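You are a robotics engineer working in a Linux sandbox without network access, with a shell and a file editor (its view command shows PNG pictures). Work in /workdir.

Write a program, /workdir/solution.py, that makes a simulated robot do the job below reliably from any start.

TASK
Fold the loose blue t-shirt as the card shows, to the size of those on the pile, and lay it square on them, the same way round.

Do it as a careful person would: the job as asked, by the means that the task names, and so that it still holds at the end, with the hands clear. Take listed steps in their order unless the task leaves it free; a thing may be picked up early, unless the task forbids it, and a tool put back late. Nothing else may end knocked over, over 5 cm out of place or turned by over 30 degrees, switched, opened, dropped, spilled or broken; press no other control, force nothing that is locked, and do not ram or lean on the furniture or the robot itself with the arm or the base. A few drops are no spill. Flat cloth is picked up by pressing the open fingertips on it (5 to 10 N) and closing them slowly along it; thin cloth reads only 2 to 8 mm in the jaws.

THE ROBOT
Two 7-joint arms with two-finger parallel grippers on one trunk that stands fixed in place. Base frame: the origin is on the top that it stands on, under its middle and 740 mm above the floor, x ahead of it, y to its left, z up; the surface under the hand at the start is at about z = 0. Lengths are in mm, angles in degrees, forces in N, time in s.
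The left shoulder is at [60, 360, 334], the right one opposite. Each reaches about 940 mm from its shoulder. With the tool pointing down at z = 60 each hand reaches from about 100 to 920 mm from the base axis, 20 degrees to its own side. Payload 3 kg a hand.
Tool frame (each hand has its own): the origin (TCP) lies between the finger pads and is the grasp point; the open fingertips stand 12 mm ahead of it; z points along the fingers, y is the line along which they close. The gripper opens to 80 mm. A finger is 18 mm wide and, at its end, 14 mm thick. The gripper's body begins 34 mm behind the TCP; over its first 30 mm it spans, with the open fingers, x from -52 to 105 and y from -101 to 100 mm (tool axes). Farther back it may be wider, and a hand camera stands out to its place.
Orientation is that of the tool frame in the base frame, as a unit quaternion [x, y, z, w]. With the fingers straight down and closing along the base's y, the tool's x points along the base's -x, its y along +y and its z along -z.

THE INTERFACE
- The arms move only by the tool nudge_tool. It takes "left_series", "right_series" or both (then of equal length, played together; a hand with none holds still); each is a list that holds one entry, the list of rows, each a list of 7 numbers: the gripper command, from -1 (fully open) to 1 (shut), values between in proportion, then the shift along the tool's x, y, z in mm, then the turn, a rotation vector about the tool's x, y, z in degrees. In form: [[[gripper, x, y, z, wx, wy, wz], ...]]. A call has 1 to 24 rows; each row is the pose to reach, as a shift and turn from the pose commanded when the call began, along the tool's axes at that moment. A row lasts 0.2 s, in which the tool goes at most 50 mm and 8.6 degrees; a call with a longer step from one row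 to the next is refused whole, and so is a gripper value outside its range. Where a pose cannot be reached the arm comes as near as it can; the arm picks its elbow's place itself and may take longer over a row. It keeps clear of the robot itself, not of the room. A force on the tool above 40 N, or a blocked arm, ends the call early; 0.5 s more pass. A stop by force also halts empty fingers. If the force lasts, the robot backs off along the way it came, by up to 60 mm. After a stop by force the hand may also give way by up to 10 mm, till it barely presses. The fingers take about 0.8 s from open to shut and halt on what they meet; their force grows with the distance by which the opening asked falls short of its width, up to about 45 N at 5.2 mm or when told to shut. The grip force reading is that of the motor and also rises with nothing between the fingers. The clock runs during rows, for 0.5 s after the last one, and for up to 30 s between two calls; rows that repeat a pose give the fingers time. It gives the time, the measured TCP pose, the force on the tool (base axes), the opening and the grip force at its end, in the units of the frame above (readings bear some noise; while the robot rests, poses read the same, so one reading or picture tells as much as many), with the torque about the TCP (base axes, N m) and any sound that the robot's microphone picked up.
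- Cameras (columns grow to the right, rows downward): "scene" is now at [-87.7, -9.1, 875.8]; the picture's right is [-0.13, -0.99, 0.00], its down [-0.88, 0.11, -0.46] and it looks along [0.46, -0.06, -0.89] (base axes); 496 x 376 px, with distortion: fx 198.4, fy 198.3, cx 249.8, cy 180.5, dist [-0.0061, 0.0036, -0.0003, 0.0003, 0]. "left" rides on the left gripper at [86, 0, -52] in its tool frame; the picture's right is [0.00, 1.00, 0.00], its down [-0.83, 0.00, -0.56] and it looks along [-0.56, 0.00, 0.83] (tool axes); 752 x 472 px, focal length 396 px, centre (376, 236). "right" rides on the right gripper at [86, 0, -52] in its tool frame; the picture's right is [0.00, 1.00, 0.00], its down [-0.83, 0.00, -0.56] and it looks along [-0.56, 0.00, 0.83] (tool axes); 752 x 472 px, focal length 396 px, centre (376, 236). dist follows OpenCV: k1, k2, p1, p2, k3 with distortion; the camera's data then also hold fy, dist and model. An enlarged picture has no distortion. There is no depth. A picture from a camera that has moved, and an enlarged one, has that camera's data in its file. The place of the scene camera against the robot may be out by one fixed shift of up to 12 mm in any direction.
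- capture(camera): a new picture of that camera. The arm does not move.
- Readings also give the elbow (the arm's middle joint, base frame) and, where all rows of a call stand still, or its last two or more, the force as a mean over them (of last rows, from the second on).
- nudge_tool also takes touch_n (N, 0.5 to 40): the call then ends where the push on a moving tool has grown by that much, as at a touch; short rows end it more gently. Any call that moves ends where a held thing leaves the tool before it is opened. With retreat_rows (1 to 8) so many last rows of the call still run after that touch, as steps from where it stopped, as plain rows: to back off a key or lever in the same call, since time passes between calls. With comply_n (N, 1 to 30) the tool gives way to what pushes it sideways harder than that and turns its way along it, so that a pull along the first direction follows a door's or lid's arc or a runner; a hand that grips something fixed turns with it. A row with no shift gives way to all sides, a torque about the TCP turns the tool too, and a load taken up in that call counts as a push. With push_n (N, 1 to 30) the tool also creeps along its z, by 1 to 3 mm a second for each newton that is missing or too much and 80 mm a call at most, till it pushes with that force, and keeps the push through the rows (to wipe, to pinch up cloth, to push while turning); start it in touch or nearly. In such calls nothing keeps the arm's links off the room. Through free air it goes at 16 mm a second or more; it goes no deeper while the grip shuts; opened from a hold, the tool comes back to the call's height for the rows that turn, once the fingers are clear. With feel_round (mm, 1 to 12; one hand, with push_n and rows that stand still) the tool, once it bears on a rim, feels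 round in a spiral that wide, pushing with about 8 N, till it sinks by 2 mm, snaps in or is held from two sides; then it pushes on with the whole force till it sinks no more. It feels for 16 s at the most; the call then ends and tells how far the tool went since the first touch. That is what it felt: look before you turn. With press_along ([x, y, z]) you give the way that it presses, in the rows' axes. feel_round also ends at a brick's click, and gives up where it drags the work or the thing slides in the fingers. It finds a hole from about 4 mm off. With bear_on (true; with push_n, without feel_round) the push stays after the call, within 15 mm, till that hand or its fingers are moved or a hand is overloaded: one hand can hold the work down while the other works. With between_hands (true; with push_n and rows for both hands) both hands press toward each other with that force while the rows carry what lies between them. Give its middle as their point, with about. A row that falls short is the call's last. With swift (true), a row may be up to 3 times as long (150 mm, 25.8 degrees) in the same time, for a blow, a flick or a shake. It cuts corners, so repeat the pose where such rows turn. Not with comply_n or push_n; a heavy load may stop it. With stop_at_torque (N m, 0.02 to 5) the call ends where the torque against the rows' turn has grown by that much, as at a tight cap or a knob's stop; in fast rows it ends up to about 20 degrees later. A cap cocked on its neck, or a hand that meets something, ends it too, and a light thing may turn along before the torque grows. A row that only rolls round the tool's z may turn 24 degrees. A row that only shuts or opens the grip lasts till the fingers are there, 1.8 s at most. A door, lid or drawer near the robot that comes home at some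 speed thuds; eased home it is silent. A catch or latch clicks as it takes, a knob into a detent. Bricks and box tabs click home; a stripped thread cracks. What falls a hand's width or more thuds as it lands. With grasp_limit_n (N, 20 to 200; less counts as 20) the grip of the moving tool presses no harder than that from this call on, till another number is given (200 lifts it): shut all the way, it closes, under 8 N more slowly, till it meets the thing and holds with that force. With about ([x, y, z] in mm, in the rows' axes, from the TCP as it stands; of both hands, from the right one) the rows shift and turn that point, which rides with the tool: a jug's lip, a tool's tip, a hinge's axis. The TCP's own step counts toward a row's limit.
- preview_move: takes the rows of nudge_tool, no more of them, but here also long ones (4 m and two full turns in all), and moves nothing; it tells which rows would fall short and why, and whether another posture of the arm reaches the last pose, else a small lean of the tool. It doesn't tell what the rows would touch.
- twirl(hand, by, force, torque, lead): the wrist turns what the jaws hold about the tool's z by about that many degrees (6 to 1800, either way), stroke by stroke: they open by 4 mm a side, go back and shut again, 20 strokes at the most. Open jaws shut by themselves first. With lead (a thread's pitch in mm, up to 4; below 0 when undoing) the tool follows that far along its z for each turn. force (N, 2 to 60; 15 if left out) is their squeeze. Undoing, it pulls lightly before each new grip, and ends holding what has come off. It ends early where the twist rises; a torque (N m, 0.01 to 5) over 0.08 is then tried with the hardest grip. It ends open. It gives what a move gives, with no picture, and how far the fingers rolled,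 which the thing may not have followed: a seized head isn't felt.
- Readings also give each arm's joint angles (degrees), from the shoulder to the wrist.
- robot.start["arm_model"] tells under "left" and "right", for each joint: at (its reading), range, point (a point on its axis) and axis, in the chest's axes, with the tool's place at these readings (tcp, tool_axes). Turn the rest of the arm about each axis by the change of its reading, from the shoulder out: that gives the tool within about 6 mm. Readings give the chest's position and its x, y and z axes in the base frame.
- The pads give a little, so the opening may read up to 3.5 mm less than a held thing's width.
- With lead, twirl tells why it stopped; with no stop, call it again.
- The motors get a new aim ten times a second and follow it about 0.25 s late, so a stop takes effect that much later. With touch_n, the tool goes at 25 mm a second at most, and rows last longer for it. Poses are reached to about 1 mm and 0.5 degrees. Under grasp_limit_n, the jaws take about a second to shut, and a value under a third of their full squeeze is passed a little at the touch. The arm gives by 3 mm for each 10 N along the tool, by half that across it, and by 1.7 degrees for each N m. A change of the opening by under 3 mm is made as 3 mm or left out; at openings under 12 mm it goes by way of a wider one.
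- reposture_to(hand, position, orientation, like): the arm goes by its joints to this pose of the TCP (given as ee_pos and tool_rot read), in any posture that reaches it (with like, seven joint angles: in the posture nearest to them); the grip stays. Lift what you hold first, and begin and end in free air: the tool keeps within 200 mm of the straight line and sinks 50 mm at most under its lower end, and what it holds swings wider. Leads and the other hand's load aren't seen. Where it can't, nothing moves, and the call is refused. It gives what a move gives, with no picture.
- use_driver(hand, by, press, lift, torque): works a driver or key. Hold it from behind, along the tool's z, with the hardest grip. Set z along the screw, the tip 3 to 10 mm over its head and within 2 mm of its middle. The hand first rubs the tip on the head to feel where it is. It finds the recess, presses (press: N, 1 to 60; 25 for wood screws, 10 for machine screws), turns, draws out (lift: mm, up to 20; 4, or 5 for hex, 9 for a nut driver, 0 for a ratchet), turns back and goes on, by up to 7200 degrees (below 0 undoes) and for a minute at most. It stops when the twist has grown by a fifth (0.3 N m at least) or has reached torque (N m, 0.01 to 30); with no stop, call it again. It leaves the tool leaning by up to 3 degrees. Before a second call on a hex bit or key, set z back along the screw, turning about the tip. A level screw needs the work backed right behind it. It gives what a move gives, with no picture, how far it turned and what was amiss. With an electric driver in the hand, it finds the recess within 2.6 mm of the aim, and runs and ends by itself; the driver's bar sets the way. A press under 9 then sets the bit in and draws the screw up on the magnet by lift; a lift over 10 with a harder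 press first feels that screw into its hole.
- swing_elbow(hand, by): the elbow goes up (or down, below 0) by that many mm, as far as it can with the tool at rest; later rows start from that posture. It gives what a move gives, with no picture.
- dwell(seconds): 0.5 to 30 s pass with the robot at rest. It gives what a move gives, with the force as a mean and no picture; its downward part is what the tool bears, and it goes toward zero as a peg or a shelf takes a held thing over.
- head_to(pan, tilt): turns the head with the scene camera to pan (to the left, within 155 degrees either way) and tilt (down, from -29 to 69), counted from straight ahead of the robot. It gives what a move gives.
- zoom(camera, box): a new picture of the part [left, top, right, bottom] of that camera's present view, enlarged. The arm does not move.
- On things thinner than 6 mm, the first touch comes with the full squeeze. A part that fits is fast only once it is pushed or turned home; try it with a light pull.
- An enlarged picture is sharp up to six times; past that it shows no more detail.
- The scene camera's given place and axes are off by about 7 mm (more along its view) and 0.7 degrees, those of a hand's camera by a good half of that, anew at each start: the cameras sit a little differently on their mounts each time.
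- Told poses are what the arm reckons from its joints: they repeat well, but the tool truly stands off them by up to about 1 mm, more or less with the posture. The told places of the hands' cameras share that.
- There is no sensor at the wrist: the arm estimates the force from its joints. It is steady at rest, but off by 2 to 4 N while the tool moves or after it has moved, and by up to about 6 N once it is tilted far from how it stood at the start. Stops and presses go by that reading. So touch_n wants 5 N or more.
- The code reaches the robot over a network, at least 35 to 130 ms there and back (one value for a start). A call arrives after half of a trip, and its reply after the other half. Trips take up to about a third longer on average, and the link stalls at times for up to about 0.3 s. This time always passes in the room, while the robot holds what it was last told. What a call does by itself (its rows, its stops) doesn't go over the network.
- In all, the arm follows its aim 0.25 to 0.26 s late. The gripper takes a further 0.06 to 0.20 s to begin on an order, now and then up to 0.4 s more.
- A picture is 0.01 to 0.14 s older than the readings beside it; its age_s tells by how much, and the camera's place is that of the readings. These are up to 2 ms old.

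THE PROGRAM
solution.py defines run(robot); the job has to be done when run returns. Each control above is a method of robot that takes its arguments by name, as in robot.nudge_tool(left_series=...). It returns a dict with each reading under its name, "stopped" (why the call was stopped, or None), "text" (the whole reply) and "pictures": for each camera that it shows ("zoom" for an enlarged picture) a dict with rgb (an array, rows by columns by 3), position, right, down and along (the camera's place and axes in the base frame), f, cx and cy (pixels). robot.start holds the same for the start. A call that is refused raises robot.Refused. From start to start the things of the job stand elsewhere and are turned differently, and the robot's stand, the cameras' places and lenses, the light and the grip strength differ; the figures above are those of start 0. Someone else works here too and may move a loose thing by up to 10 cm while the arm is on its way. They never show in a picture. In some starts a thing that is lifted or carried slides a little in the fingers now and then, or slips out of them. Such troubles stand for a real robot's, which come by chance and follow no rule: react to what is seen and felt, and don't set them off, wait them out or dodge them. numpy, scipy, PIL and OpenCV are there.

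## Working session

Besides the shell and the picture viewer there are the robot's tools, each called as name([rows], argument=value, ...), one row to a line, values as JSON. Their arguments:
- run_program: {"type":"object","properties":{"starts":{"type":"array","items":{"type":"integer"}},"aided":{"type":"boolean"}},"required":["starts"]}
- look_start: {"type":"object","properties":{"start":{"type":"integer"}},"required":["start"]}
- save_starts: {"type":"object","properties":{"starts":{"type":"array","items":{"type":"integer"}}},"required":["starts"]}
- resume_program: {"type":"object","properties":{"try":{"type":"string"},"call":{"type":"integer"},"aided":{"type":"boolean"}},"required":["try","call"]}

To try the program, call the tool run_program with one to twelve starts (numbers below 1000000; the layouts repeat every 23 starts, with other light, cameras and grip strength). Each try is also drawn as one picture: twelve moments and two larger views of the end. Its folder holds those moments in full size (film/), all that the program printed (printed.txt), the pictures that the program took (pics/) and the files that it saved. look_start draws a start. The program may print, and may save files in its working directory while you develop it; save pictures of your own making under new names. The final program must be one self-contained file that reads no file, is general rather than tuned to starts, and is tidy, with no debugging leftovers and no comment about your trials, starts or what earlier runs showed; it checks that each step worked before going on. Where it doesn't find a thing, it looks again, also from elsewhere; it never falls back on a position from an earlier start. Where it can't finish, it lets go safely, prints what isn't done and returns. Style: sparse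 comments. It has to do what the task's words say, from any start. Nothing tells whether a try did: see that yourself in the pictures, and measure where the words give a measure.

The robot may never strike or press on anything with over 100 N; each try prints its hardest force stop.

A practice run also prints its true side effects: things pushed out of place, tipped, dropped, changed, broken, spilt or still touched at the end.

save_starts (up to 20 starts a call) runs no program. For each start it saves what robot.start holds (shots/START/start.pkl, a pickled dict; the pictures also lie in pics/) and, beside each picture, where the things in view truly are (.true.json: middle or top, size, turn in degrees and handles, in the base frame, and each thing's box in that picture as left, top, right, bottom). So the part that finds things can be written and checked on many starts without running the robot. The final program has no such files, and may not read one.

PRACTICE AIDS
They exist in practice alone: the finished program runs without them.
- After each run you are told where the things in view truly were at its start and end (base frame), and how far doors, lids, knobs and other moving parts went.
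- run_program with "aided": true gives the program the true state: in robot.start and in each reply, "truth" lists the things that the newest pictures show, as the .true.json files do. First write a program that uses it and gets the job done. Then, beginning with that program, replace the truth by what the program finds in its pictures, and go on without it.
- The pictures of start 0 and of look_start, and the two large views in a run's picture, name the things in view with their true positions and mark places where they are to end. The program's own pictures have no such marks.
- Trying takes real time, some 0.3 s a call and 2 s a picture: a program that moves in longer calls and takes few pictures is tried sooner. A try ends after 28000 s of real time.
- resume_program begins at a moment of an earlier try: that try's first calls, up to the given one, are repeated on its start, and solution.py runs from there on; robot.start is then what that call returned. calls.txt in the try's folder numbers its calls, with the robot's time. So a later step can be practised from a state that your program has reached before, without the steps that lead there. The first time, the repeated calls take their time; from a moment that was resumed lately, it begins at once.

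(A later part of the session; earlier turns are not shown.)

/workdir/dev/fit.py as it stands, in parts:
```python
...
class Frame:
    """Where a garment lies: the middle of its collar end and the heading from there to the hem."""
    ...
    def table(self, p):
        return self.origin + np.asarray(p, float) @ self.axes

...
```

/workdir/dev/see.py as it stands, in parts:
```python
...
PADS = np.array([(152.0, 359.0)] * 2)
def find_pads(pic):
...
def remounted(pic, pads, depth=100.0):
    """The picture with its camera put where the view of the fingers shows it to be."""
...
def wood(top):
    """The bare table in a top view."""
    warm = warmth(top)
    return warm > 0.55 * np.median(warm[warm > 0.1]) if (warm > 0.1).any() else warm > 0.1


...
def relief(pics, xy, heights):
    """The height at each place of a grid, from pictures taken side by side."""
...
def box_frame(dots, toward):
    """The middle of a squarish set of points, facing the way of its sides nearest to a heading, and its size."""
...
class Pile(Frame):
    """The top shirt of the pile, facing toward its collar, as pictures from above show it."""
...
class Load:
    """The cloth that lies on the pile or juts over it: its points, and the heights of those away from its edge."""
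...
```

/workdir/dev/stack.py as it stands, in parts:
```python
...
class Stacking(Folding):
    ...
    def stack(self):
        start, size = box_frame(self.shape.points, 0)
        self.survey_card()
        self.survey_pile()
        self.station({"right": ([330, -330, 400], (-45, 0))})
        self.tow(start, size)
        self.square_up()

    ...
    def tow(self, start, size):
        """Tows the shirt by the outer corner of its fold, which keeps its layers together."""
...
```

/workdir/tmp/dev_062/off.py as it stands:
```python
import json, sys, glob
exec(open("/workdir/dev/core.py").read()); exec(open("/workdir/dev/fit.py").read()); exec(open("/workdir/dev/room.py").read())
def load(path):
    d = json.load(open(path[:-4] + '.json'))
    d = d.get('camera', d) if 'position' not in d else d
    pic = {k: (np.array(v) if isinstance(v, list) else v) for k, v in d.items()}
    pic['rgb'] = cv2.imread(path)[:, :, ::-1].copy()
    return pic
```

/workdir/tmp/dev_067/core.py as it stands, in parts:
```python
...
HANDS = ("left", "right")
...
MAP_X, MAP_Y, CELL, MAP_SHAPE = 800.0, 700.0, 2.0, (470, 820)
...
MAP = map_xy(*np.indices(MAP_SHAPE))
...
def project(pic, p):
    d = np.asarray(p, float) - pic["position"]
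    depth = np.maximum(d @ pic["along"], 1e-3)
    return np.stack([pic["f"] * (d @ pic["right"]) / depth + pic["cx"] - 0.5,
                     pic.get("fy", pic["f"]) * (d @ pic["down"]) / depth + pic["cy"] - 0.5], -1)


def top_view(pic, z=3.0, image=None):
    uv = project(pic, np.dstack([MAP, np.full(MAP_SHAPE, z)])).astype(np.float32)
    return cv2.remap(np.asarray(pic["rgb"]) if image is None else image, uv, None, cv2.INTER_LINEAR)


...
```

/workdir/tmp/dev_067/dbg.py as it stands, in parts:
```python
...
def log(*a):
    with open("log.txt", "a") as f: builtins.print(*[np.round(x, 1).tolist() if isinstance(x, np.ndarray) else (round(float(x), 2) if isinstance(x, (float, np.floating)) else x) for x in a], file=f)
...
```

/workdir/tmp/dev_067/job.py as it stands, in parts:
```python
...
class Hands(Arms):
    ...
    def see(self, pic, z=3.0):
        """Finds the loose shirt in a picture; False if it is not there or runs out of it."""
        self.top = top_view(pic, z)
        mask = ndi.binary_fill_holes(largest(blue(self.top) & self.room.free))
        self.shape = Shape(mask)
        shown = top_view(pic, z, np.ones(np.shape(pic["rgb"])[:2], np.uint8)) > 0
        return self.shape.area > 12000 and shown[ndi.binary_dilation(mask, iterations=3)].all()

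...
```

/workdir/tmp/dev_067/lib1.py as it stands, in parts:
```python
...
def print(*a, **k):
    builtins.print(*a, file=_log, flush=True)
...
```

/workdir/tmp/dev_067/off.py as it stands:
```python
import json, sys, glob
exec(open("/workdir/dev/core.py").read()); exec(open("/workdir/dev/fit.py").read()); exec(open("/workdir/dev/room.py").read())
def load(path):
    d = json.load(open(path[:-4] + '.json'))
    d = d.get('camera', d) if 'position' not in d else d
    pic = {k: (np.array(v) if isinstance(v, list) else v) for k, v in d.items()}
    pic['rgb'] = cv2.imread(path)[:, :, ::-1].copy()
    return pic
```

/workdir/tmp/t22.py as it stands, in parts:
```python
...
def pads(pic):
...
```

View /workdir/tmp/m.png

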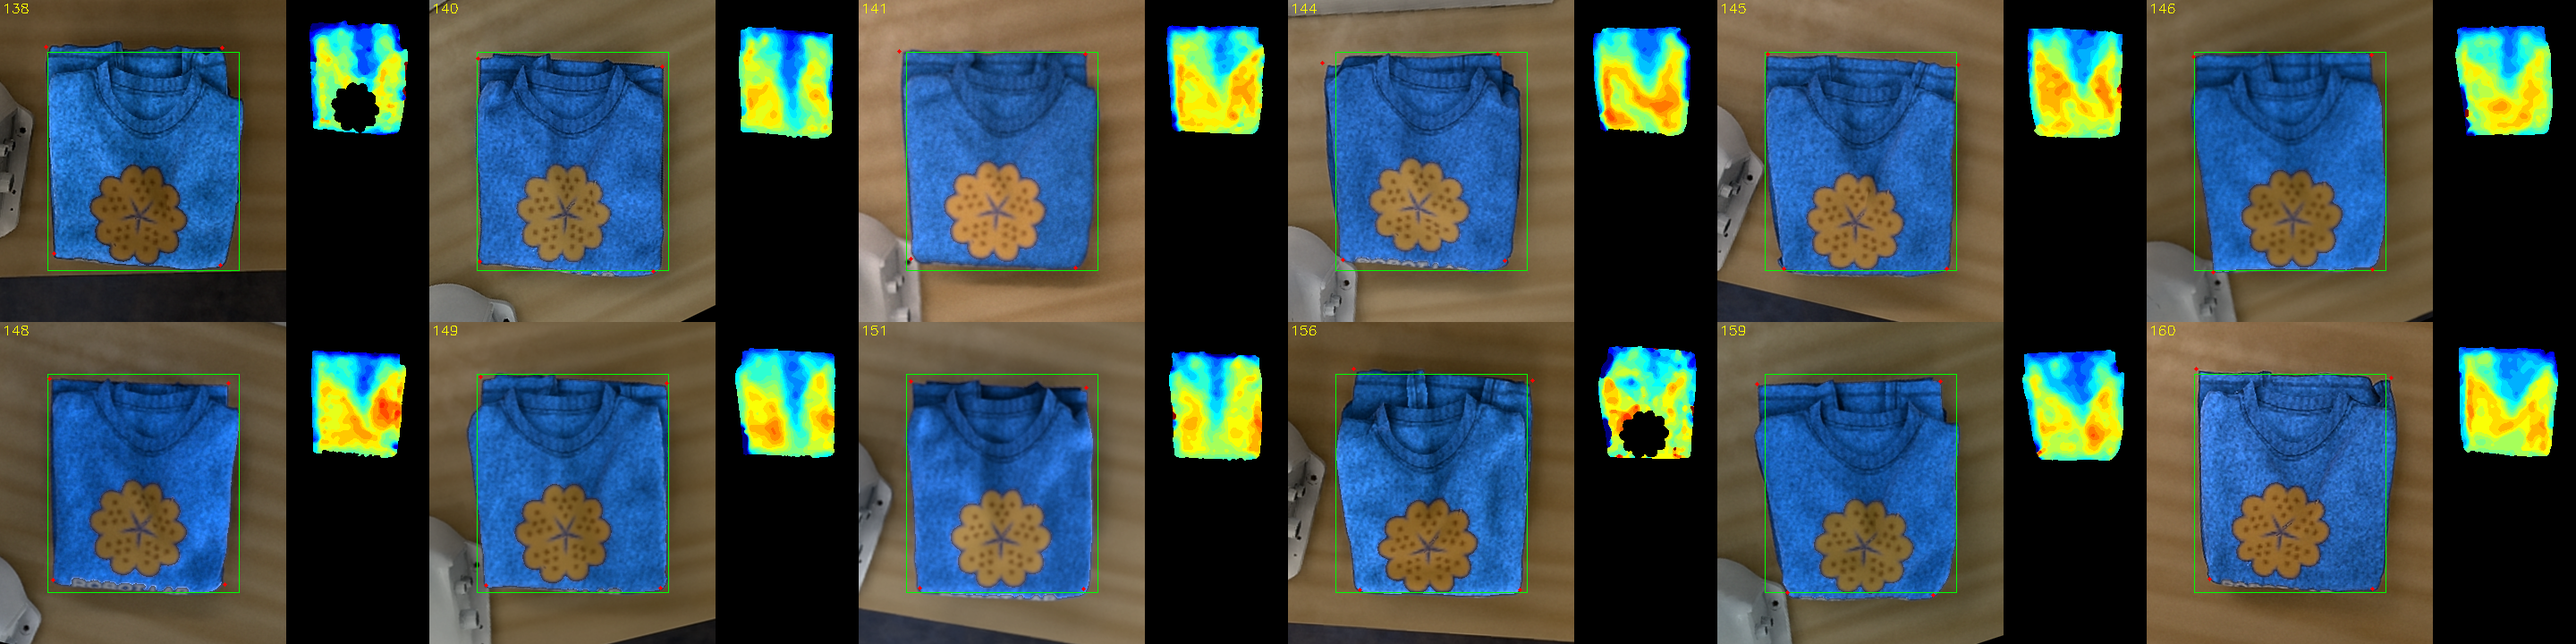

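```bash
cd /workdir && cat > tmp/t75.py <<'E'
exec(open('/workdir/dev/off.py').read()); exec(open('/workdir/dev/see.py').read()); import pickle,os,re
us=np.arange(-110,111,20); np.set_printoptions(linewidth=200)
def prof(own): return np.array([[(s*own[abs(own[:,1]-u)<4,0]).max(initial=0) for u in us] for s in (1,-1)])
A=[];B=[];ims=[]
for f in sorted(glob.glob(sys.argv[1])):
    d=pickle.load(open(f+'/pile.pkl','rb')); pile=Pile(d['pics']); T=sorted(glob.glob(f+'/tow*.pkl'),key=lambda s:int(re.findall(r'tow(\d+)',s)[0]))
    L=Load(pile,pickle.load(open(T[-1],'rb'))['pics']); F,size=box_frame(L.dots,pile.heading); A.append(prof(F.own(L.dots)))
    own=pile.own(pile.shape.points); B.append(prof(own)); t=[t for t in d['truth'] or [] if t['name'].startswith('folded') and t['centre'][2]>45]
    print(f[5:],size.round(),A[-1].sum(0).round().astype(int),'pile',np.ptp(own,axis=0).round(),pile.height,t and t[0].get('size'))
    g=np.stack(np.meshgrid(np.arange(150,-150,-.8),np.arange(150,-150,-.8)),-1); pic=d['pics'][0]
    if t:
        P=Frame(t[0]['centre'][:2],t[0]['yaw']+90)
        im=cv2.remap(pic['rgb'],project(pic,np.dstack([P.table(g),np.full(g.shape[:2],50.)])).astype(np.float32),None,cv2.INTER_LINEAR)[:,:,::-1].copy(); im=cv2.convertScaleAbs(im,alpha=1.4)
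        cv2.rectangle(im,(int((150-107.5)/.8),int((150-122)/.8)),(int((150+107.5)/.8),int((150+122)/.8)),(0,255,0),1); ims.append(im)
print('load',np.mean(A,0).round(),np.std(A,0).round(),np.sum(A,1).mean(0).round(),sep='\n'); print('pile',np.mean(B,0).round(),np.sum(B,1).mean(0).round(),sep='\n'); print(t)
cv2.imwrite('tmp/m.png',np.hstack(ims[:5]))
E
python tmp/t75.py 'runs/068_start*'; grep -h "  span.*\[" runs/068_start*/log.txt | cut -c1-150
```

```text
068_start138 [222. 256.] [188 194 202 208 210 208 212 210 210 214 200 200] pile [209. 239.] 62.0 []
068_start140 [208. 246.] [200 200 202 200 202 206 208 206 206 204 204 200] pile [211. 234.] 62.0 [215.0, 244.0, 21.0]
068_start141 [221. 240.] [192 186 200 204 204 206 210 214 216 214 206 202] pile [210. 234.] 60.0 [215.0, 244.0, 21.0]
068_start144 [220. 242.] [188 192 196 202 200 206 208 208 216 216 206 190] pile [210. 235.] 62.0 [215.0, 244.0, 21.0]
068_start145 [212. 241.] [186 188 194 200 202 204 206 208 210 210 210 212] pile [210. 236.] 63.0 [215.0, 244.0, 21.0]
068_start146 [211. 247.] [184 188 192 190 194 204 204 206 210 206 194 196] pile [211. 235.] 60.0 [215.0, 244.0, 21.0]
068_start148 [210. 232.] [180 184 191 195 199 199 199 203 207 207 207 196] pile [210. 235.] 64.0 [215.0, 244.0, 21.0]
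068_start149 [220. 242.] [192 192 198 210 206 210 214 216 220 216 206 204] pile [210. 235.] 61.0 [215.0, 244.0, 21.0]
068_start151 [206. 240.] [190 192 194 198 194 196 198 202 206 202 194 190] pile [211. 235.] 63.0 [215.0, 244.0, 21.0]
068_start156 [216. 248.] [182 183 179 190 205 207 213 215 212 200 188 197] pile [209. 236.] 65.0 [215.0, 244.0, 21.0]
068_start159 [226. 244.] [178 190 198 202 208 208 212 222 224 222 200 202] pile [211. 235.] 62.0 [215.0, 244.0, 21.0]
068_start160 [222. 242.] [190 198 202 204 206 208 212 216 220 218 218 212] pile [210. 235.] 61.0 [215.0, 244.0, 21.0]
load
[[ 90.  90.  93.  96.  98. 101. 103. 105. 106. 105. 103. 103.]
 [ 98. 101. 103. 104. 105. 104. 105. 106. 107. 106. 100.  97.]]
[[6. 6. 7. 5. 4. 3. 3. 3. 4. 5. 8. 6.]
 [5. 4. 2. 3. 3. 2. 3. 3. 3. 3. 6. 7.]]
[188. 191. 196. 200. 203. 205. 208. 211. 213. 211. 203. 200.]
pile
[[ 90.  96.  97.  98. 100. 101. 102. 104. 105. 106. 101.  91.]
 [ 93.  94.  98. 100. 102. 103. 104. 104. 102. 101.  97.  81.]]
[183. 190. 194. 199. 203. 205. 206. 207. 207. 207. 198. 173.]
[{'name': 'folded blue t-shirt', 'centre': [258.0, -662.0, 52.0], 'size': [215.0, 244.0, 21.0], 'yaw': -81.0, 'tilt': 0, 'foot_top_z': [41.0, 62.0]}]
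  span 163.83 [85.3, -75.7] [13.3, 45.0] 487.74 [[618.3, 48.6], [587.1, -112.5]] [618.3, 617.7]
  span 161.03 [82.5, -78.5] [26.2, 36.3] 487.22 [[655.7, 52.7], [648.1, -108.4]] [671.3, 668.7]
  span 156.29 [81.3, -79.7] [27.5, 29.5] 489.8 [[609.4, 56.6], [606.2, -104.4]] [609.4, 610.6]
  span 152.91 [80.5, -80.5] [26.3, 38.9] 487.29 [[653.9, 50.0], [636.2, -110.6]] [671.3, 676.7]
  span 152.26 [84.4, -76.6] [23.2, 36.7] 487.35 [[661.6, 52.2], [645.3, -108.5]] [666.6, 669.4]
  span 150.41 [84.8, -76.2] [27.0, 42.3] 490.19 [[629.0, 129.1], [626.7, -32.6]] [674.7, 661.3]
  span 159.99 [77.8, -83.2] [22.5, 29.0] 488.07 [[660.9, 49.2], [651.8, -111.7]] [670.7, 673.3]
  span 172.46 [80.8, -80.2] [18.5, 43.1] 488.38 [[626.5, 165.4], [634.5, 2.8]] [680.7, 647.3]
  span 159.22 [83.0, -78.0] [22.9, 30.7] 485.01 [[611.6, 150.4], [634.7, -9.2]] [679.9, 648.1]
  span 161.45 [80.5, -80.5] [31.9, 30.2] 491.14 [[649.4, 66.4], [660.9, -94.2]] [671.1, 660.9]
  span 157.54 [82.3, -78.7] [16.8, 42.1] 486.12 [[611.3, 51.7], [580.6, -108.3]] [611.2, 616.8]
  span 161.63 [78.3, -82.7] [21.4, 28.8] 478.11 [[612.0, 63.8], [600.7, -96.9]] [612.0, 616.0]
  span 166.44 [75.3, -85.7] [29.9, 31.8] 458.42 [[611.2, 56.7], [603.8, -104.1]] [611.2, 616.8]
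  span 159.79 [81.9, -79.1] [22.3, 28.2] 483.63 [[613.4, 69.2], [606.5, -91.8]] [613.4, 614.6]
  span 151.5 [83.9, -77.1] [23.9, 35.5] 489.13 [[636.7, 103.7], [639.0, -57.7]] [679.2, 664.8]
  span 157.07 [80.0, -81.0] [23.9, 35.5] 487.5 [[667.1, 39.9], [645.8, -120.1]] [671.0, 681.0]
```

View /workdir/tmp/m.png

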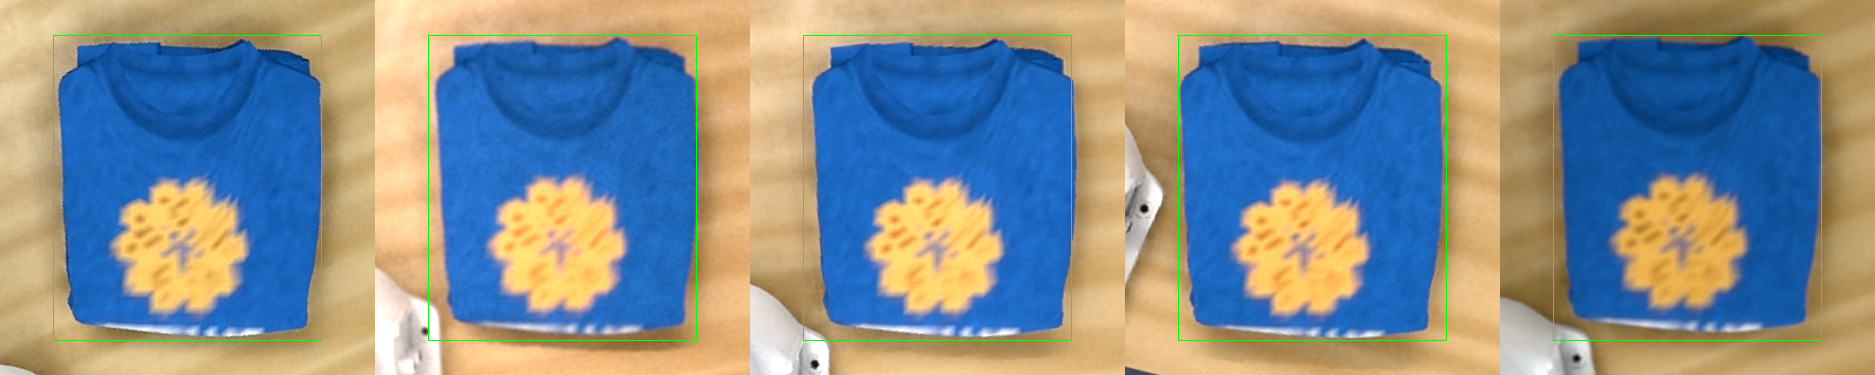

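```bash
cd /workdir && grep -n -B6 -A3 "^209.8" runs/068_start160/trace.txt | cut -c1-420; grep -E "^room|STOP" runs/068_start160/log.txt; grep -n "209\.\|20[0-9]\.[0-9] " runs/068_start160/calls.txt | head; ls runs/068_start160/film runs/068_start160/pics | tr '\n' ' ' | cut -c1-1500; sed -n 116,128p dev/fold.py
```

```text
85-195.1 repost left [310.4, 119.5, 230.3] q[-77, 71, 103, 157, -47, 64, -62] None
86-198.7 repost right [310.7, -119.4, 230.0] q[41, -23, -7, 159, 29, 53, -121] None
87-201.0 w716 n5 {} l [289.8, 40.3, 104.8] e[0.0, -1.0, 0.0, 0.0, -0.0, -0.0] q[-49, 65, 76, 151, -65, 44, -54] w40.0 g0.0 F[-1.5, 0.9, -0.1] | r [296.2, -125.0, 104.6] e[-0.0, 0.0, 0.0, -0.0, 0.0, -0.0] q[48, -2, -8, 162, 53, 33, -141] w40.0 g0.0 F[-1.2, 0.0, 0.3]
88-202.7 w721 n3 {} l [213.1, 57.1, 39.7] e[-0.0, -0.0, 0.0, -0.0, -0.0, 0.0] q[-41, 63, 61, 157, -85, 32, -41] w40.0 g0.1 F[1.6, 0.5, -0.3] | r [214.9, -99.4, 39.3] e[-1.0, 0.0, -0.0, -0.0, 0.0, -0.0] q[56, 10, 2, 162, 90, 25, -162] w40.0 g0.0 F[-0.2, -0.2, 0.5]
89-204.2 w729 n3 {'touch_n': 16} l [213.3, 56.2, 18.9] e[-0.0, -1.0, 1.0, -0.0, -0.0, 0.0] q[-38, 65, 56, 154, -90, 30, -39] w40.0 g0.1 F[0.2, 0.9, 3.4] | r [215.4, -98.9, 18.7] e[-0.0, 1.0, 1.0, 0.0, 0.0, -0.0] q[55, 15, 2, 159, 95, 24, -168] w40.0 g0.1 F[-2.1, -1.8, 4.9]
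90-205.5 w740 n2 {} l [213.8, 56.2, 19.0] e[0.0, -1.0, 1.0, -0.0, 0.0, -0.0] q[-38, 65, 56, 154, -89, 30, -40] w3.7 g26.3 F[0.4, -0.9, 3.0] | r [216.2, -98.4, 18.8] e[1.0, 1.0, 1.0, 0.0, -0.0, -0.0] q[55, 15, 2, 159, 95, 24, -168] w2.2 g25.7 F[-0.9, -0.7, 3.4]
91:209.8 w778 n17 {} l [666.9, 39.6, 33.8] e[-0.0, -0.0, 2.0, 0.0, -0.0, 0.0] q[-21, 65, 52, 99, -77, 36, 30] w3.3 g26.1 F[-0.6, 0.0, -0.2] | r [645.1, -119.7, 32.7] e[-1.0, 0.0, 1.0, 0.0, -0.0, 0.0] q[41, 41, -15, 114, 54, 13, -54] w2.2 g25.5 F[-1.4, 1.7, 1.6]
92-211.0 w786 n3 {} l [665.9, 39.2, 83.2] e[-1.0, -0.0, -1.0, 0.0, -0.0, -0.0] q[-23, 60, 56, 102, -72, 38, 28] w39.6 g0.0 F[0.1, 1.3, -1.2] | r [645.0, -119.8, 82.5] e[-0.0, -0.0, -0.0, -0.0, -0.0, 0.0] q[45, 35, -20, 117, 48, 17, -49] w40.3 g0.1 F[0.4, -0.5, -0.7]
93-213.4 w788 n9 {} l [478.0, 130.7, 378.5] e[0.0, 1.0, -2.0, -0.0, 0.0, 0.0] q[-83, 49, 121, 137, -49, 61, 24] w79.5 g0.2 F[-1.3, -0.3, -0.5] | r [478.9, -129.9, 380.2] e[1.0, 0.0, 0.0, -0.0, 0.0, 0.0] q[62, -27, -31, 140, -18, 46, 8] w79.9 g0.2 F[0.2, 0.5, -0.7]
94-216.6 w790 n9 {} l [448.9, 71.7, 619.8] e[1.0, 2.0, -0.0, -0.0, -0.0, -0.0] q[-20, 26, 76, 58, -3, 131, 56] w79.5 g0.1 F[-2.4, 1.2, 0.1] | r [359.7, -419.9, 430.0] e[-0.0, 0.0, 0.0, 0.0, -0.0, 0.0] q[34, -57, -30, 143, -25, 89, 16] w79.9 g0.0 F[-0.5, -0.2, -1.3]
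room 738.0 [526.2, -507.6] -0.84
209.8 STOP stopped in row 17 (left hand): the force on the tool passed its limit at 40 N (the readings are from after the stop); th
room 738.0 [528.2, -507.5] -1.12
106:106 201.0 s nudge_tool
107:107 201.1 s capture
108:108 201.3 s capture
109:109 202.7 s nudge_tool
110:110 204.2 s nudge_tool
111:111 205.5 s nudge_tool
112:112 209.8 s nudge_tool
runs/068_start160/film: 00_0s.png 01_17s.png 02_41s.png 03_62s.png 04_81s.png 05_98s.png 06_126s.png 07_152s.png 08_180s.png 09_217s.png 10_271s.png 11_317s.png  runs/068_start160/pics: 000_left.json 000_left.png 000_right.json 000_right.png 000_scene.json 000_scene.png 003_left.json 003_left.png 004_right.json 004_right.png 008_left.json 008_left.png 012_left.json 012_left.png 025_right.json 025_right.png 027_right.json 027_right.png 041_left.json 041_left.png 046_left.json 046_left.png 047_right.json 047_right.png 061_left.json 061_left.png 065_left.json 065_left.png 066_right.json 066_right.png 082_left.json 082_left.png 087_right.json 087_right.png 092_left.json 092_left.png 103_left.json 103_left.png 109_left.json 109_left.png 115_right.json 115_right.png 127_left.json 127_left.png 134_left.json 134_left.png 135_right.json 135_right.png 146_left.json 146_left.png 148_right.json 148_right.png 151_right.json 151_right.png 155_right.json 155_right.png 158_right.json 158_right.png 162_right.json 162_right.png 174_right.json 174_right.png 177_right.json 177_right.png 180_right.json 180_right.png 193_right.json 193_right.png 197_right.json 197_right.png 200_right.json 200_right.png 217_right.json 217_right.png 220_right.json 220_right.png 223_right.json 223_right.png 
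        us = np.arange(60, 450, 30)
        slope, v = np.polyfit(us, [(self.edge_at(frame, 1, u) - self.edge_at(frame, -1, u)) / 2 for u in us], 1)
        return Frame(frame.table([v, 0]), frame.heading + np.degrees(slope))

    def collar_to_hem(self):
        """Rolls the collar half over onto the hem half, low enough to keep the sleeves shut in."""
        frame, spots = self.strip(), {}
        for h, side in SIDE.items():
            v = self.edge_at(frame, side, 70)
            p = self.shape.edge(frame.table([side * (v - 16), 35]), -frame.down, 60)
            if p is None:
                raise Trouble("the shoulder is not there")
            spots[h] = Spot(p + np.array([side * 16, 4]) @ frame.axes, np.array([side, -1]) @ frame.axes, inset=10, opening=40, thick=4.5)
```

```bash
cd /workdir && head -40 runs/068_start151/log.txt | cut -c1-250; grep -E "^(1[0-9]|2[0-9]|3[0-9])\.[0-9] " runs/068_start151/trace.txt | cut -c1-260 | head -20; echo; grep -B8 -A6 "^358.6" runs/068_start156/trace.txt | cut -c1-260; grep -A3 "^358.6 SHORT" runs/068_start156/log.txt; grep -B4 -A2 "^343.6" runs/068_start149/trace.txt | cut -c1-260
```

```text
room 728.0 [421.4, -452.2] -8.37
  hem -13.79 [17.4, 118.8, 143.9] [-166.4, -117.3]
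  hem -27.54 [16.5, 139.2, 159.8] [-78.4, -194.8]
  hem 170.01 [15.2, 112.8, 151.9] [-114.4, -193.7]
  shoulders []
7.1 STATE 0 area 0.21 up None body None frame None sleeves False
   truth [[119, -91, 6], [128, -38, 2], [184, -79, 1], [113, 86, 7], [188, -1, 2]] top 80.0 corners [[214, -174], [260, 20], [101, 85], [57, -124]]
OPEN_OUT [98.0, 80.0] [-0.4, 0.9]
  take left [104.9, 65.5] [-184.6, 24.0] 13.02
  fine left [-92.0, 54.0] None
16.8 TROUBLE the cloth is not where it was
  hem -13.96 [17.3, 119.1, 143.8] [-165.7, -115.9]
  hem -27.4 [17.4, 139.5, 160.3] [-78.9, -193.6]
  hem 169.88 [15.3, 112.6, 151.4] [-114.2, -193.1]
  shoulders []
31.3 STATE 1 area 0.21 up None body None frame None sleeves False
   truth [[119, -91, 6], [128, -38, 2], [184, -79, 1], [113, 86, 7], [188, -1, 2]] top 80.0 corners [[214, -174], [260, 20], [101, 85], [57, -124]]
OPEN_OUT [56.0, -132.0] [-0.9, -0.4]
  take left [70.6, -125.4] [-245.8, 18.0] 20.5
39.2 SHORT left [94.3, -108.0, 277.0, -224.1, 13.9, -0.1] aim [70.6, -125.4, 103.5, -245.8, 18.0, 0.0] [68.1, -3.7, 14.5, 129.6, 10.5, 65.4, -147.1] arm can: row 5 (row 5: the arm would meet the other arm; short by 12.0 mm and 6.0 degrees)
39.2 TROUBLE a move fell short
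  hem -13.98 [17.2, 119.4, 143.8] [-166.4, -117.5]
  hem -27.73 [16.6, 138.3, 159.3] [-78.2, -194.6]
  hem 170.08 [15.5, 113.0, 151.5] [-114.3, -193.2]
  shoulders []
53.7 STATE 2 area 0.21 up None body None frame None sleeves False
   truth [[119, -91, 6], [128, -38, 2], [184, -79, 1], [113, 86, 7], [188, -1, 2]] top 80.0 corners [[214, -174], [260, 20], [101, 85], [57, -124]]
OPEN_OUT [98.0, 80.0] [-0.4, 0.9]
  take left [104.8, 65.5] [-184.9, 24.0] 13.15
  fine left [-92.0, 54.0] None
62.9 TROUBLE the cloth is not where it was
  hem -13.88 [17.3, 119.9, 144.9] [-166.5, -117.5]
  hem -27.35 [17.0, 140.3, 160.6] [-78.5, -195.0]
  hem 169.96 [14.9, 114.3, 153.3] [-114.5, -194.8]
  hem 153.02 [46.1, 130.6, 154.6] [-177.9, -93.6]
  shoulders []
77.4 STATE 3 area 0.21 up None body None frame None sleeves False
   truth [[119, -91, 6], [128, -38, 2], [184, -79, 1], [113, 86, 7], [188, -1, 2]] top 80.0 corners [[214, -174], [260, 20], [101, 85], [57, -124]]
OPEN_OUT [56.0, -132.0] [-0.9, -0.4]
  take left [70.5, -125.3] [-245.2, 18.0] 21.25
13.4 w10 n24 {} l [104.8, 65.4, 243.7] e[-0.0, -0.0, 0.0, -0.0, 0.0, 0.0] q[90, -35, -22, 164, 12, 58, -119] w43.9 g0.1 F[-0.8, -0.7, 2.6]
14.8 w11 n4 {} l [105.3, 65.3, 103.7] e[0.0, -0.0, 0.0, -0.0, 0.0, 0.0] q[104, -7, -31, 167, 36, 33, -143] w43.9 g0.1 F[-1.6, 0.1, 2.7]
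16.8 repost left [105.4, 65.3, 104.2] q[68, -6, 7, 166, 42, 36, -148] None
18.6 w15 n3 {} l [104.7, 66.2, 153.2] e[-0.0, 1.0, -0.0, -0.0, -0.0, 0.0] q[66, -17, 7, 167, 35, 45, -140] w40.0 g0.2 F[-0.9, 0.0, 1.1] | r [360.0, -420.1, 429.7] e[0.0, -0.0, -0.0, 0.0, -0.0, 0.0] q[-10, -47, -1, 145, -1, 82, -11] w40.0 g0.1 F[-2.5, -0.2, -1.
20.8 w16 n8 {} l [299.8, 130.3, 380.3] e[-0.0, 0.0, 0.0, -0.0, -0.0, 0.0] q[48, -28, -10, 137, 9, 90, -146] w80.0 g0.1 F[-2.2, -0.1, 0.9]
26.2 w19 n24 {} l [437.8, 70.0, 620.2] e[-0.0, 0.0, 0.0, -0.0, 0.0, -0.0] q[16, 11, 18, 61, 15, 131, 41] w80.0 g0.1 F[-2.6, -0.2, -0.1] | r [360.0, -420.1, 429.7] e[0.0, -0.0, -0.0, 0.0, -0.0, 0.0] q[-10, -47, -1, 145, -1, 82, -11] w80.0 g0.1 F[-2.0, -0.6, -1.
27.0 w19 n1 {} l [437.9, 70.1, 619.9] e[-0.0, 0.0, -0.0, -0.0, 0.0, -0.0] q[16, 11, 18, 61, 15, 131, 41] w80.0 g0.1 F[-2.7, -0.1, 0.1] | r [360.0, -420.1, 429.7] e[0.0, -0.0, -0.0, 0.0, -0.0, 0.0] q[-10, -47, -1, 145, -1, 82, -11] w80.0 g0.1 F[-2.3, -0.5, -1.5
28.0 repost left [437.8, 70.1, 620.0] q[16, 11, 18, 61, 15, 131, 41] None
28.8 repost right [360.0, -420.1, 429.7] q[-10, -47, -1, 145, -1, 82, -11] None
30.4 w22 n4 {} l [339.5, 70.3, 619.5] e[-0.0, 0.0, -0.0, -0.0, 0.0, -0.0] q[16, -8, 18, 83, 21, 126, 42] w80.0 g0.0 F[0.0, -0.6, 1.5] | r [359.9, -420.0, 429.7] e[-0.0, 0.0, -0.0, 0.0, -0.0, 0.0] q[-10, -47, -1, 145, -1, 82, -11] w80.0 g0.1 F[-2.5, -0.5, -1.8]
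31.3 repost right [359.9, -420.0, 429.7] q[-10, -47, -1, 145, -1, 82, -11] None
37.6 w27 n24 {} l [130.9, -81.5, 328.1] e[-1.0, -0.0, -0.0, -0.0, 0.0, -0.0] q[64, -16, 13, 135, 12, 64, -119] w43.9 g0.0 F[-0.3, 1.2, 2.4]
39.2 w29 n11 {} l [94.3, -108.0, 277.0] e[24.0, 17.0, 174.0, 22.0, -4.0, -0.0] q[68, -4, 14, 130, 10, 65, -147] w43.9 g0.2 F[-0.9, 0.6, 2.1]

339.6 w1199 n2 {} r [169.8, -585.3, 480.6] e[-0.0, -0.0, 1.0, 0.0, 0.0, 0.0] q[-74, -47, 21, 136, -15, 104, -63] w80.0 g0.1 F[0.0, 0.5, -0.8]
340.5 repost right [170.0, -585.2, 480.7] q[-72, -46, 20, 136, -15, 105, -62] None
344.4 w1202 n14 {} r [-44.7, -662.5, 126.3] e[0.0, -0.0, 0.0, -0.0, -0.0, -0.0] q[-93, -10, -15, 166, -27, 32, -42] w40.2 g0.1 F[0.6, 0.9, 0.1]
345.2 w1203 n1 {} r [-44.5, -662.0, 100.0] e[0.0, 0.0, -0.0, -0.0, -0.0, -0.0] q[-93, -4, -16, 166, -29, 26, -40] w40.2 g0.1 F[-0.8, 0.9, -0.6]
347.0 w1212 n3 {'touch_n': 16} r [-44.2, -663.3, 85.5] e[1.0, -1.0, 7.0, -0.0, 0.0, 0.0] q[-93, 0, -16, 165, -30, 23, -39] w40.2 g0.2 F[-0.5, 2.9, 4.1]
348.2 w1219 n2 {'touch_n': 12} r [-44.9, -663.3, 85.3] e[-0.0, -1.0, 7.0, 0.0, 0.0, 0.0] q[-93, 0, -16, 165, -29, 23, -40] w40.2 g0.4 F[0.5, 2.1, 3.5]
350.0 w1234 n2 {} r [-44.5, -662.0, 84.4] e[0.0, 1.0, -1.0, -0.0, 0.0, 0.0] q[-93, 0, -16, 165, -30, 23, -39] w5.9 g22.7 F[0.8, 3.1, 2.0]
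355.6 w1262 n24 {} r [294.5, -230.8, 598.2] e[0.0, 1.0, -2.0, -0.0, -0.0, 0.0] q[-58, -67, 28, 114, 33, 126, -26] w5.1 g40.0 F[0.8, 1.4, -0.3]
358.6 w1272 n18 {} r [341.4, -31.2, 486.5] e[-179.0, -91.0, 446.0, -0.0, -0.0, -0.0] q[-33, -53, 52, 116, 40, 100, 13] w5.1 g39.1 F[-0.4, 1.4, -1.1]
361.5 w1281 n10 {} l [361.1, 419.5, 429.6] e[1.0, -0.0, -0.0, -0.0, 0.0, 0.0] q[-114, 78, 138, 140, -43, 108, 40] w79.6 g0.0 F[1.7, -0.9, 0.0]
367.2 repost left [360.1, 420.4, 430.2] q[-10, -47, -1, 145, -1, 82, -10] None
370.2 w1312 n12 {} r [401.4, -99.6, 41.2] e[1.0, 0.0, 1.0, 0.0, 0.0, 0.0] q[-64, -55, 113, 142, 82, 49, -15] w5.1 g40.3 F[-0.6, 1.5, 2.9]
372.2 w1323 n3 {} l [360.3, 420.4, 430.2] e[0.0, 0.0, 0.0, 0.0, -0.0, 0.0] q[-10, -47, -1, 145, -1, 82, -10] w39.8 g0.1 F[2.4, -1.5, 0.5] | r [401.4, -99.8, 90.4] e[1.0, 0.0, 0.0, 0.0, 0.0, 0.0] q[-58, -51, 104, 144, 74, 52, -12] w40.2 g0.1 F[1.4, 0.9, -0.4]
374.2 w1327 n7 {} r [400.6, -130.7, 380.1] e[1.0, -1.0, 0.0, 0.0, 0.0, 0.0] q[-38, -54, 55, 135, 42, 85, -3] w80.0 g0.1 F[0.6, 1.8, -0.7]
377.0 w1329 n11 {} r [172.3, -526.0, 479.7] e[2.0, -1.0, -0.0, 0.0, 0.0, 0.0] q[-43, -49, 6, 139, -18, 115, -45] w80.0 g0.1 F[0.9, 2.3, -0.1]
358.6 SHORT right [341.4, -31.2, 486.5, -0.2, -0.1, -0.0] aim [520.0, 60.0, 40.0, -0.0, 0.0, 0.0] [-33.0, -52.9, 52.1, 116.3, 39.8, 100.0, 13.1] arm can: row 7 (row 7: the arm would meet the other arm; short by 10.0 mm and 0.0 degrees)
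358.6 ROUND FAILED a move fell short
   END [[472, 288], [473, 468], [615, 434], [554, 276]] top 87.0 neck [542.0, 437.0] [([62.0, -585.0, 52.0], 4.0)]
  hem 21.41 [31.8, 181.0, 215.0] [-108.1, -264.6]
335.7 w1185 n3 {'touch_n': 16} l [441.1, 108.4, 26.2] e[3.0, -3.0, 12.0, -1.0, 0.0, -1.0] q[22, 24, 9, 143, -14, 13, 25] w44.1 g0.0 F[-0.3, -0.6, 5.1]
336.9 w1190 n3 {'touch_n': 12} l [441.3, 108.8, 26.1] e[3.0, -3.0, 12.0, -0.0, 0.0, -1.0] q[21, 24, 9, 143, -14, 12, 25] w44.1 g0.1 F[-1.7, 0.2, 6.2]
338.4 w1197 n2 {} l [440.8, 108.9, 26.0] e[-0.0, 0.0, -0.0, 1.0, 0.0, 1.0] q[24, 24, 6, 143, -16, 13, 28] w3.9 g42.3 F[0.0, -0.5, 4.6]
339.6 w1204 n3 {} l [439.7, 107.2, 147.3] e[-2.0, -2.0, -3.0, 1.0, -0.0, 1.0] q[19, 4, 14, 146, -4, 31, 19] w3.5 g42.1 F[0.6, 1.5, -0.6]
343.6 w1221 n17 {} l [268.4, -98.3, 612.6] e[-2.0, -12.0, -7.0, 1.0, -0.0, 1.0] q[32, -4, 32, 80, 2, 104, 37] w3.5 g42.1 F[0.3, 0.2, -0.6]
344.6 w1224 n2 {} r [360.6, -419.5, 429.8] e[1.0, 0.0, -0.0, 0.0, 0.0, 0.0] q[-10, -47, -1, 145, 0, 82, -11] w80.0 g0.0 F[-1.9, -0.3, -0.7]
345.4 repost right [360.6, -419.5, 429.8] q[-10, -47, -1, 145, 0, 82, -11] None
```

```bash
cd /workdir && for d in runs/06[02378]_start*; do s=${d##*start}; echo "$((s%23)) ${d#runs/} $(grep -m1 '^room' $d/log.txt | cut -d' ' -f2) $(sed -n '/FLAT/,/PACK/p' $d/log.txt | grep '  fine' | head -6 | sed -E 's/  fine \w+ \[(-?[0-9]+)\.0, (-?[0-9]+)\.0\].*/\1,\2/' | tr '\n' ' ')"; done | sort -n | awk '{printf "%s | ", $0; if (NR%2==0) print ""}'
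```

```text
0 060_start69 682.0 8,4 4,4 0,2 0,-2 -2,2 -2,0  | 0 063_start1012 686.0 -2,-2 0,2 2,-2 -10,-6 -6,-2 2,-6  | 
0 068_start138 680.0 4,6 8,10 6,6 -2,2 0,8 4,4  | 1 062_start93 736.0 4,10 -2,8 6,4 -2,2 -8,4 -8,4  | 
1 067_start116 730.0 6,10 6,8 2,6 2,2 -2,10 -6,8  | 2 060_start71 730.0 2,-4 2,-4 0,-6 0,-6 0,-6 -2,-8  | 
2 063_start1014 728.0 2,4 4,4 6,0 2,-2 0,0 -2,2  | 2 068_start140 732.0 2,0 2,0 4,-6 4,-4 -2,-4 -4,-4  | 
3 060_start72 682.0 8,-2 2,6 6,-4 2,-6 0,-4 -4,-4  | 3 063_start1015 678.0 8,8 4,12 6,4 2,4 0,6 0,6  | 
3 068_start141 672.0 14,-4 8,0 10,-4 8,-8 8,-6 4,-4  | 4 062_start96 730.0 4,4 6,4 10,0 0,-6 0,0 -4,2  | 
4 067_start119 734.0 4,-2 -2,0 0,-6 0,-6 -4,-2 -8,-2  | 5 062_start97 734.0 6,2 0,2 2,-2 0,0 -6,-2 -10,0  | 
5 067_start120 728.0 12,0 6,0 12,-6 10,-4 6,-4 -2,-2  | 6 060_start75 738.0 6,8 0,4 8,4 -4,0 -6,4 -8,6  | 
6 063_start1018 736.0 2,2 -2,4 2,-2 -4,0 -6,0 -8,2  | 6 068_start144 736.0 4,-4 0,4 4,-6 2,-8 -2,-6 -6,-6  | 
7 060_start76 730.0  | 7 062_start99 726.0 12,2 6,2 6,-2 6,-4 2,2 0,2  | 
7 067_start122 730.0 4,0 4,-2 4,-6 0,-10 0,-2 -2,-4  | 7 068_start145 730.0 10,4 2,6 6,2 2,2 0,4 -6,4  | 
8 062_start100 732.0 4,4 2,2 0,0 2,-4 4,4 0,0  | 8 063_start1020 734.0 2,2 2,0 6,-2 0,-4 -2,0 -6,0  | 
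8 067_start123 732.0 8,0 2,2 8,-4 6,-4 2,-6 0,-6  | 8 068_start146 730.0 10,4 4,2 6,0 2,-6 -2,2 -6,4  | 
9 060_start78 680.0 10,6 2,10 8,0 6,4 2,4 0,4  | 9 063_start1021 678.0 10,6 4,6 4,4 2,-2 0,4 2,2  | 
10 060_start79 728.0 12,-2 4,2 8,-4 8,-2 4,-6 -2,-2  | 10 067_start125 724.0 12,8 8,6 10,4 6,0 2,4 -6,6  | 
10 068_start148 734.0 6,6 0,2 4,0 -4,-4 -6,2 -6,2  | 11 060_start80 730.0 4,2 4,4 12,0 4,-4 2,-2 2,-2  | 
11 063_start1023 730.0 4,-2 4,2 8,-2 -4,-8 -4,-2 2,-2  | 11 067_start126 734.0 -2,4 0,4 2,-2 2,-4 -6,0 -10,2  | 
11 068_start149 726.0 2,0 10,2 14,0 6,-12 2,2 10,-2  | 12 060_start81 678.0 12,2 4,6 2,0 6,-2 0,0 0,0  | 
12 063_start1024 680.0 0,-2 6,-2 2,-6 4,-8 0,-4 -4,-2  | 13 062_start105 734.0 0,0 2,2 6,-4 2,-8 0,-2 -2,-4  | 
13 067_start128 738.0 -2,2 -6,8 6,0 -10,-4 -10,0 -4,-4  | 13 068_start151 728.0 8,8 6,10 6,6 4,6 2,6 0,6  | 
14 060_start83 730.0 10,4 4,6 2,0 4,-2 2,4 0,4  | 14 063_start1026 722.0 16,-2 6,0 8,-4 12,-8 8,-4 4,-4  | 
14 067_start129 728.0 8,0 4,4 6,-2 4,-4 0,0 -2,0  | 15 062_start107 678.0 10,2 4,4 4,0 6,0 -4,2 -4,4  | 
15 063_start1027 680.0 8,-2 2,0 12,-6 4,-8 0,-6 -4,-2  | 16 062_start108 742.0 2,8 -2,2 0,0 -2,2 -8,2 -12,4  | 
16 067_start131 732.0 14,8 2,8 6,4 4,4 0,4 -2,6  | 17 062_start109 728.0 8,2 4,10 10,0 8,-2 4,0 2,2  | 
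17 067_start132 730.0 6,2 4,4 6,0 2,0 2,0 0,0  | 18 060_start87 678.0 2,-6 4,-2 6,-6 0,-10 4,-6 12,-10  | 
18 063_start1030 680.0 12,4 4,8 12,-2 8,-2 2,0 0,0  | 18 068_start156 676.0 2,2 6,6 6,0 -2,-2 2,2 8,-4  | 
19 060_start88 732.0 4,2 4,2 2,-2 2,-6 0,0 -2,2  | 20 062_start112 728.0 6,6 6,4 10,2 2,-2 0,4 -4,4  | 
21 062_start113 730.0 10,2 0,6 2,0 2,-2 0,0 -4,2  | 21 063_start1033 726.0 16,4 6,6 10,2 8,0 4,2 0,4  | 
21 067_start136 726.0 14,4 6,6 6,2 8,0 6,4 0,4  | 21 068_start159 734.0 8,2 2,2 4,-2 0,-4 -2,-2 -10,2  | 
22 062_start114 732.0 2,6 2,6 4,-2 2,0 -2,0 -2,0  | 22 068_start160 738.0 10,4 6,10 8,2 6,0 4,2 0,2  | 
```

```bash
cd /workdir && cat > tmp/t76.py <<'E'
exec(open('/workdir/dev/off.py').read()); exec(open('/workdir/dev/see.py').read()); import pickle,os,re
cols=[]
g=np.stack(np.meshgrid(np.arange(150,-150,-2.),np.arange(170,-170,-2.)),-1)
for f,k in (('068_start156',1),('068_start156',2),('068_start156',8),('068_start138',0),('068_start138',1)):
    f='runs/'+f; pile=Pile(pickle.load(open(f+'/pile.pkl','rb'))['pics']); d=pickle.load(open(f+f'/tow{k}.pkl','rb')); xy=pile.table(g)
    ims=[cv2.convertScaleAbs(cv2.remap(p['rgb'],project(p,np.dstack([xy,np.full(g.shape[:2],85.)])).astype(np.float32),None,cv2.INTER_LINEAR)[:,:,::-1],alpha=2) for p in d['pics']]
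    Z=relief(d['pics'],xy,pile.height+np.arange(-30,56,1.5)); ims.append(cv2.applyColorMap(np.clip((Z-55)*255/60,0,255).astype(np.uint8),cv2.COLORMAP_JET)); cols.append(np.hstack(ims)); print([np.round(p['position']) for p in d['pics']])
cv2.imwrite('tmp/m.png',cv2.resize(np.vstack(cols),None,fx=1.8,fy=1.8))
E
python tmp/t76.py
cat > tmp/t77.py <<'E'
exec(open('/workdir/dev/off.py').read()); exec(open('/workdir/dev/see.py').read()); import pickle,os,re
for f in sorted(glob.glob('runs/06[78]_start*')):
    wall=float(open(f+'/log.txt').readline().split()[1]); out=[]; pads={h:[PADS] for h in HANDS}
    for p in sorted(glob.glob(f+'/pics/*_left.png')+glob.glob(f+'/pics/*_right.png'))[:40]:
        pic=load(p); h=p.split('_')[-1][:-4]
        if pic['position'][2]>300: pads[h].append(find_pads(pic))
        if pic['position'][2]>250 or pic['position'][0]<wall-260 or pic['along'][0]<0.2: continue
        pic=remounted(pic,np.median(pads[h],0)); top=top_view(pic,0); shown=top_view(pic,0,np.ones(pic['rgb'].shape[:2],np.uint8))>0
        bare=ndi.binary_opening(wood(top),iterations=2)&(abs(MAP[...,0]-wall)<30); cols=np.nonzero(bare.any(0)&shown[int((MAP_X-wall-20)/2)])[0]
        e=MAP[bare[:,cols].argmax(0),0,0]; out.append(f"{h[0]}{np.median(e):.0f}({np.percentile(e,20):.0f},{np.percentile(e,80):.0f})" if len(e) else '-')
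    print(int(f.split('start')[1])%23,f[5:],wall,*out)
E
python tmp/t77.py | sort -n
```

```text
[array([ 128., -584.,  578.]), array([ 121., -584.,  572.]), array([ 128., -524.,  578.])]
[array([ 127., -584.,  578.]), array([ 122., -583.,  573.]), array([ 127., -524.,  578.])]
[array([ 127., -584.,  578.]), array([ 123., -584.,  572.]), array([ 127., -524.,  578.])]
[array([ 133., -594.,  570.]), array([ 123., -594.,  565.]), array([ 133., -534.,  570.])]
[array([ 133., -594.,  570.]), array([ 123., -593.,  564.]), array([ 133., -534.,  570.])]
0 068_start138 680.0 l680(680,682) l680(678,682) r680(680,682) l682(680,682) r708(708,708)
1 067_start116 730.0 r728(726,730) l728(724,732) r730(726,730) l728(726,730) r730(730,730)
2 068_start140 732.0 r730(730,730) l728(728,730) r730(728,732) l730(730,730) r730(730,732)
3 068_start141 672.0 l676(674,678) r680(680,680) l676(672,676) l678(676,678) r680(678,680)
4 067_start119 734.0 l730(730,732) l730(728,732) r730(730,732) l732(730,732) r730(730,732)
5 067_start120 728.0 r734(732,734) l730(726,734) r736(734,738) l732(730,734) r736(734,736) r740(734,744)
6 068_start144 736.0 l730(730,732) l730(728,734) r730(728,730) l732(732,732) r728(728,730)
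7 067_start122 730.0 l730(728,732) l730(728,732) r726(724,728) l730(728,732) r728(726,728)
7 068_start145 730.0 l728(728,730) l728(726,728) r730(728,730) l728(728,728) r730(728,730)
8 067_start123 732.0 l728(726,732) l728(726,732) r730(730,730) l730(728,732) r732(730,732)
8 068_start146 730.0 l728(726,730) l728(726,730) r730(728,730) l728(726,732) r730(730,730)
10 067_start125 724.0 l726(724,726) l726(722,728) r730(728,730) l726(726,728) r730(730,730)
10 068_start148 734.0 l730(728,730) r730(728,730) l730(728,732) r730(728,732) l730(728,732) r730(728,730)
11 067_start126 734.0 l730(730,730) r730(730,730) l730(730,730) r730(730,730) l730(730,730) r730(730,730) l730(728,730) r730(730,730) l730(728,730)
11 068_start149 726.0 l728(726,728) r726(726,728) l728(724,730) r728(726,730) l728(724,730) r726(726,728)
13 067_start128 738.0 l730(730,730) l730(730,730) r722(722,724) l730(730,730) r722(722,722)
13 068_start151 728.0 r730(728,730) l728(728,728) r728(726,728) l728(728,730) r728(728,730)
14 067_start129 728.0 l728(728,728) l728(726,728) r728(724,730) l730(728,730) r728(726,730)
16 067_start131 732.0 l730(730,732) l730(728,732) r732(732,732) l732(730,732) r732(732,732)
17 067_start132 730.0 l728(726,730) l730(728,730) r728(726,728) l730(728,730) r728(728,730)
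18 068_start156 676.0 l680(680,682) l678(678,678) r674(672,676) l680(678,680) r690(680,704)
21 067_start136 726.0 l726(722,726) l724(720,726) r730(726,730) l724(722,728) r730(730,730)
21 068_start159 734.0 l732(730,732) l730(728,730) r730(728,732) l732(730,732) r730(730,732)
22 068_start160 738.0 l734(732,760) l732(730,766) r734(732,748) l736(734,754) r736(734,746)
```

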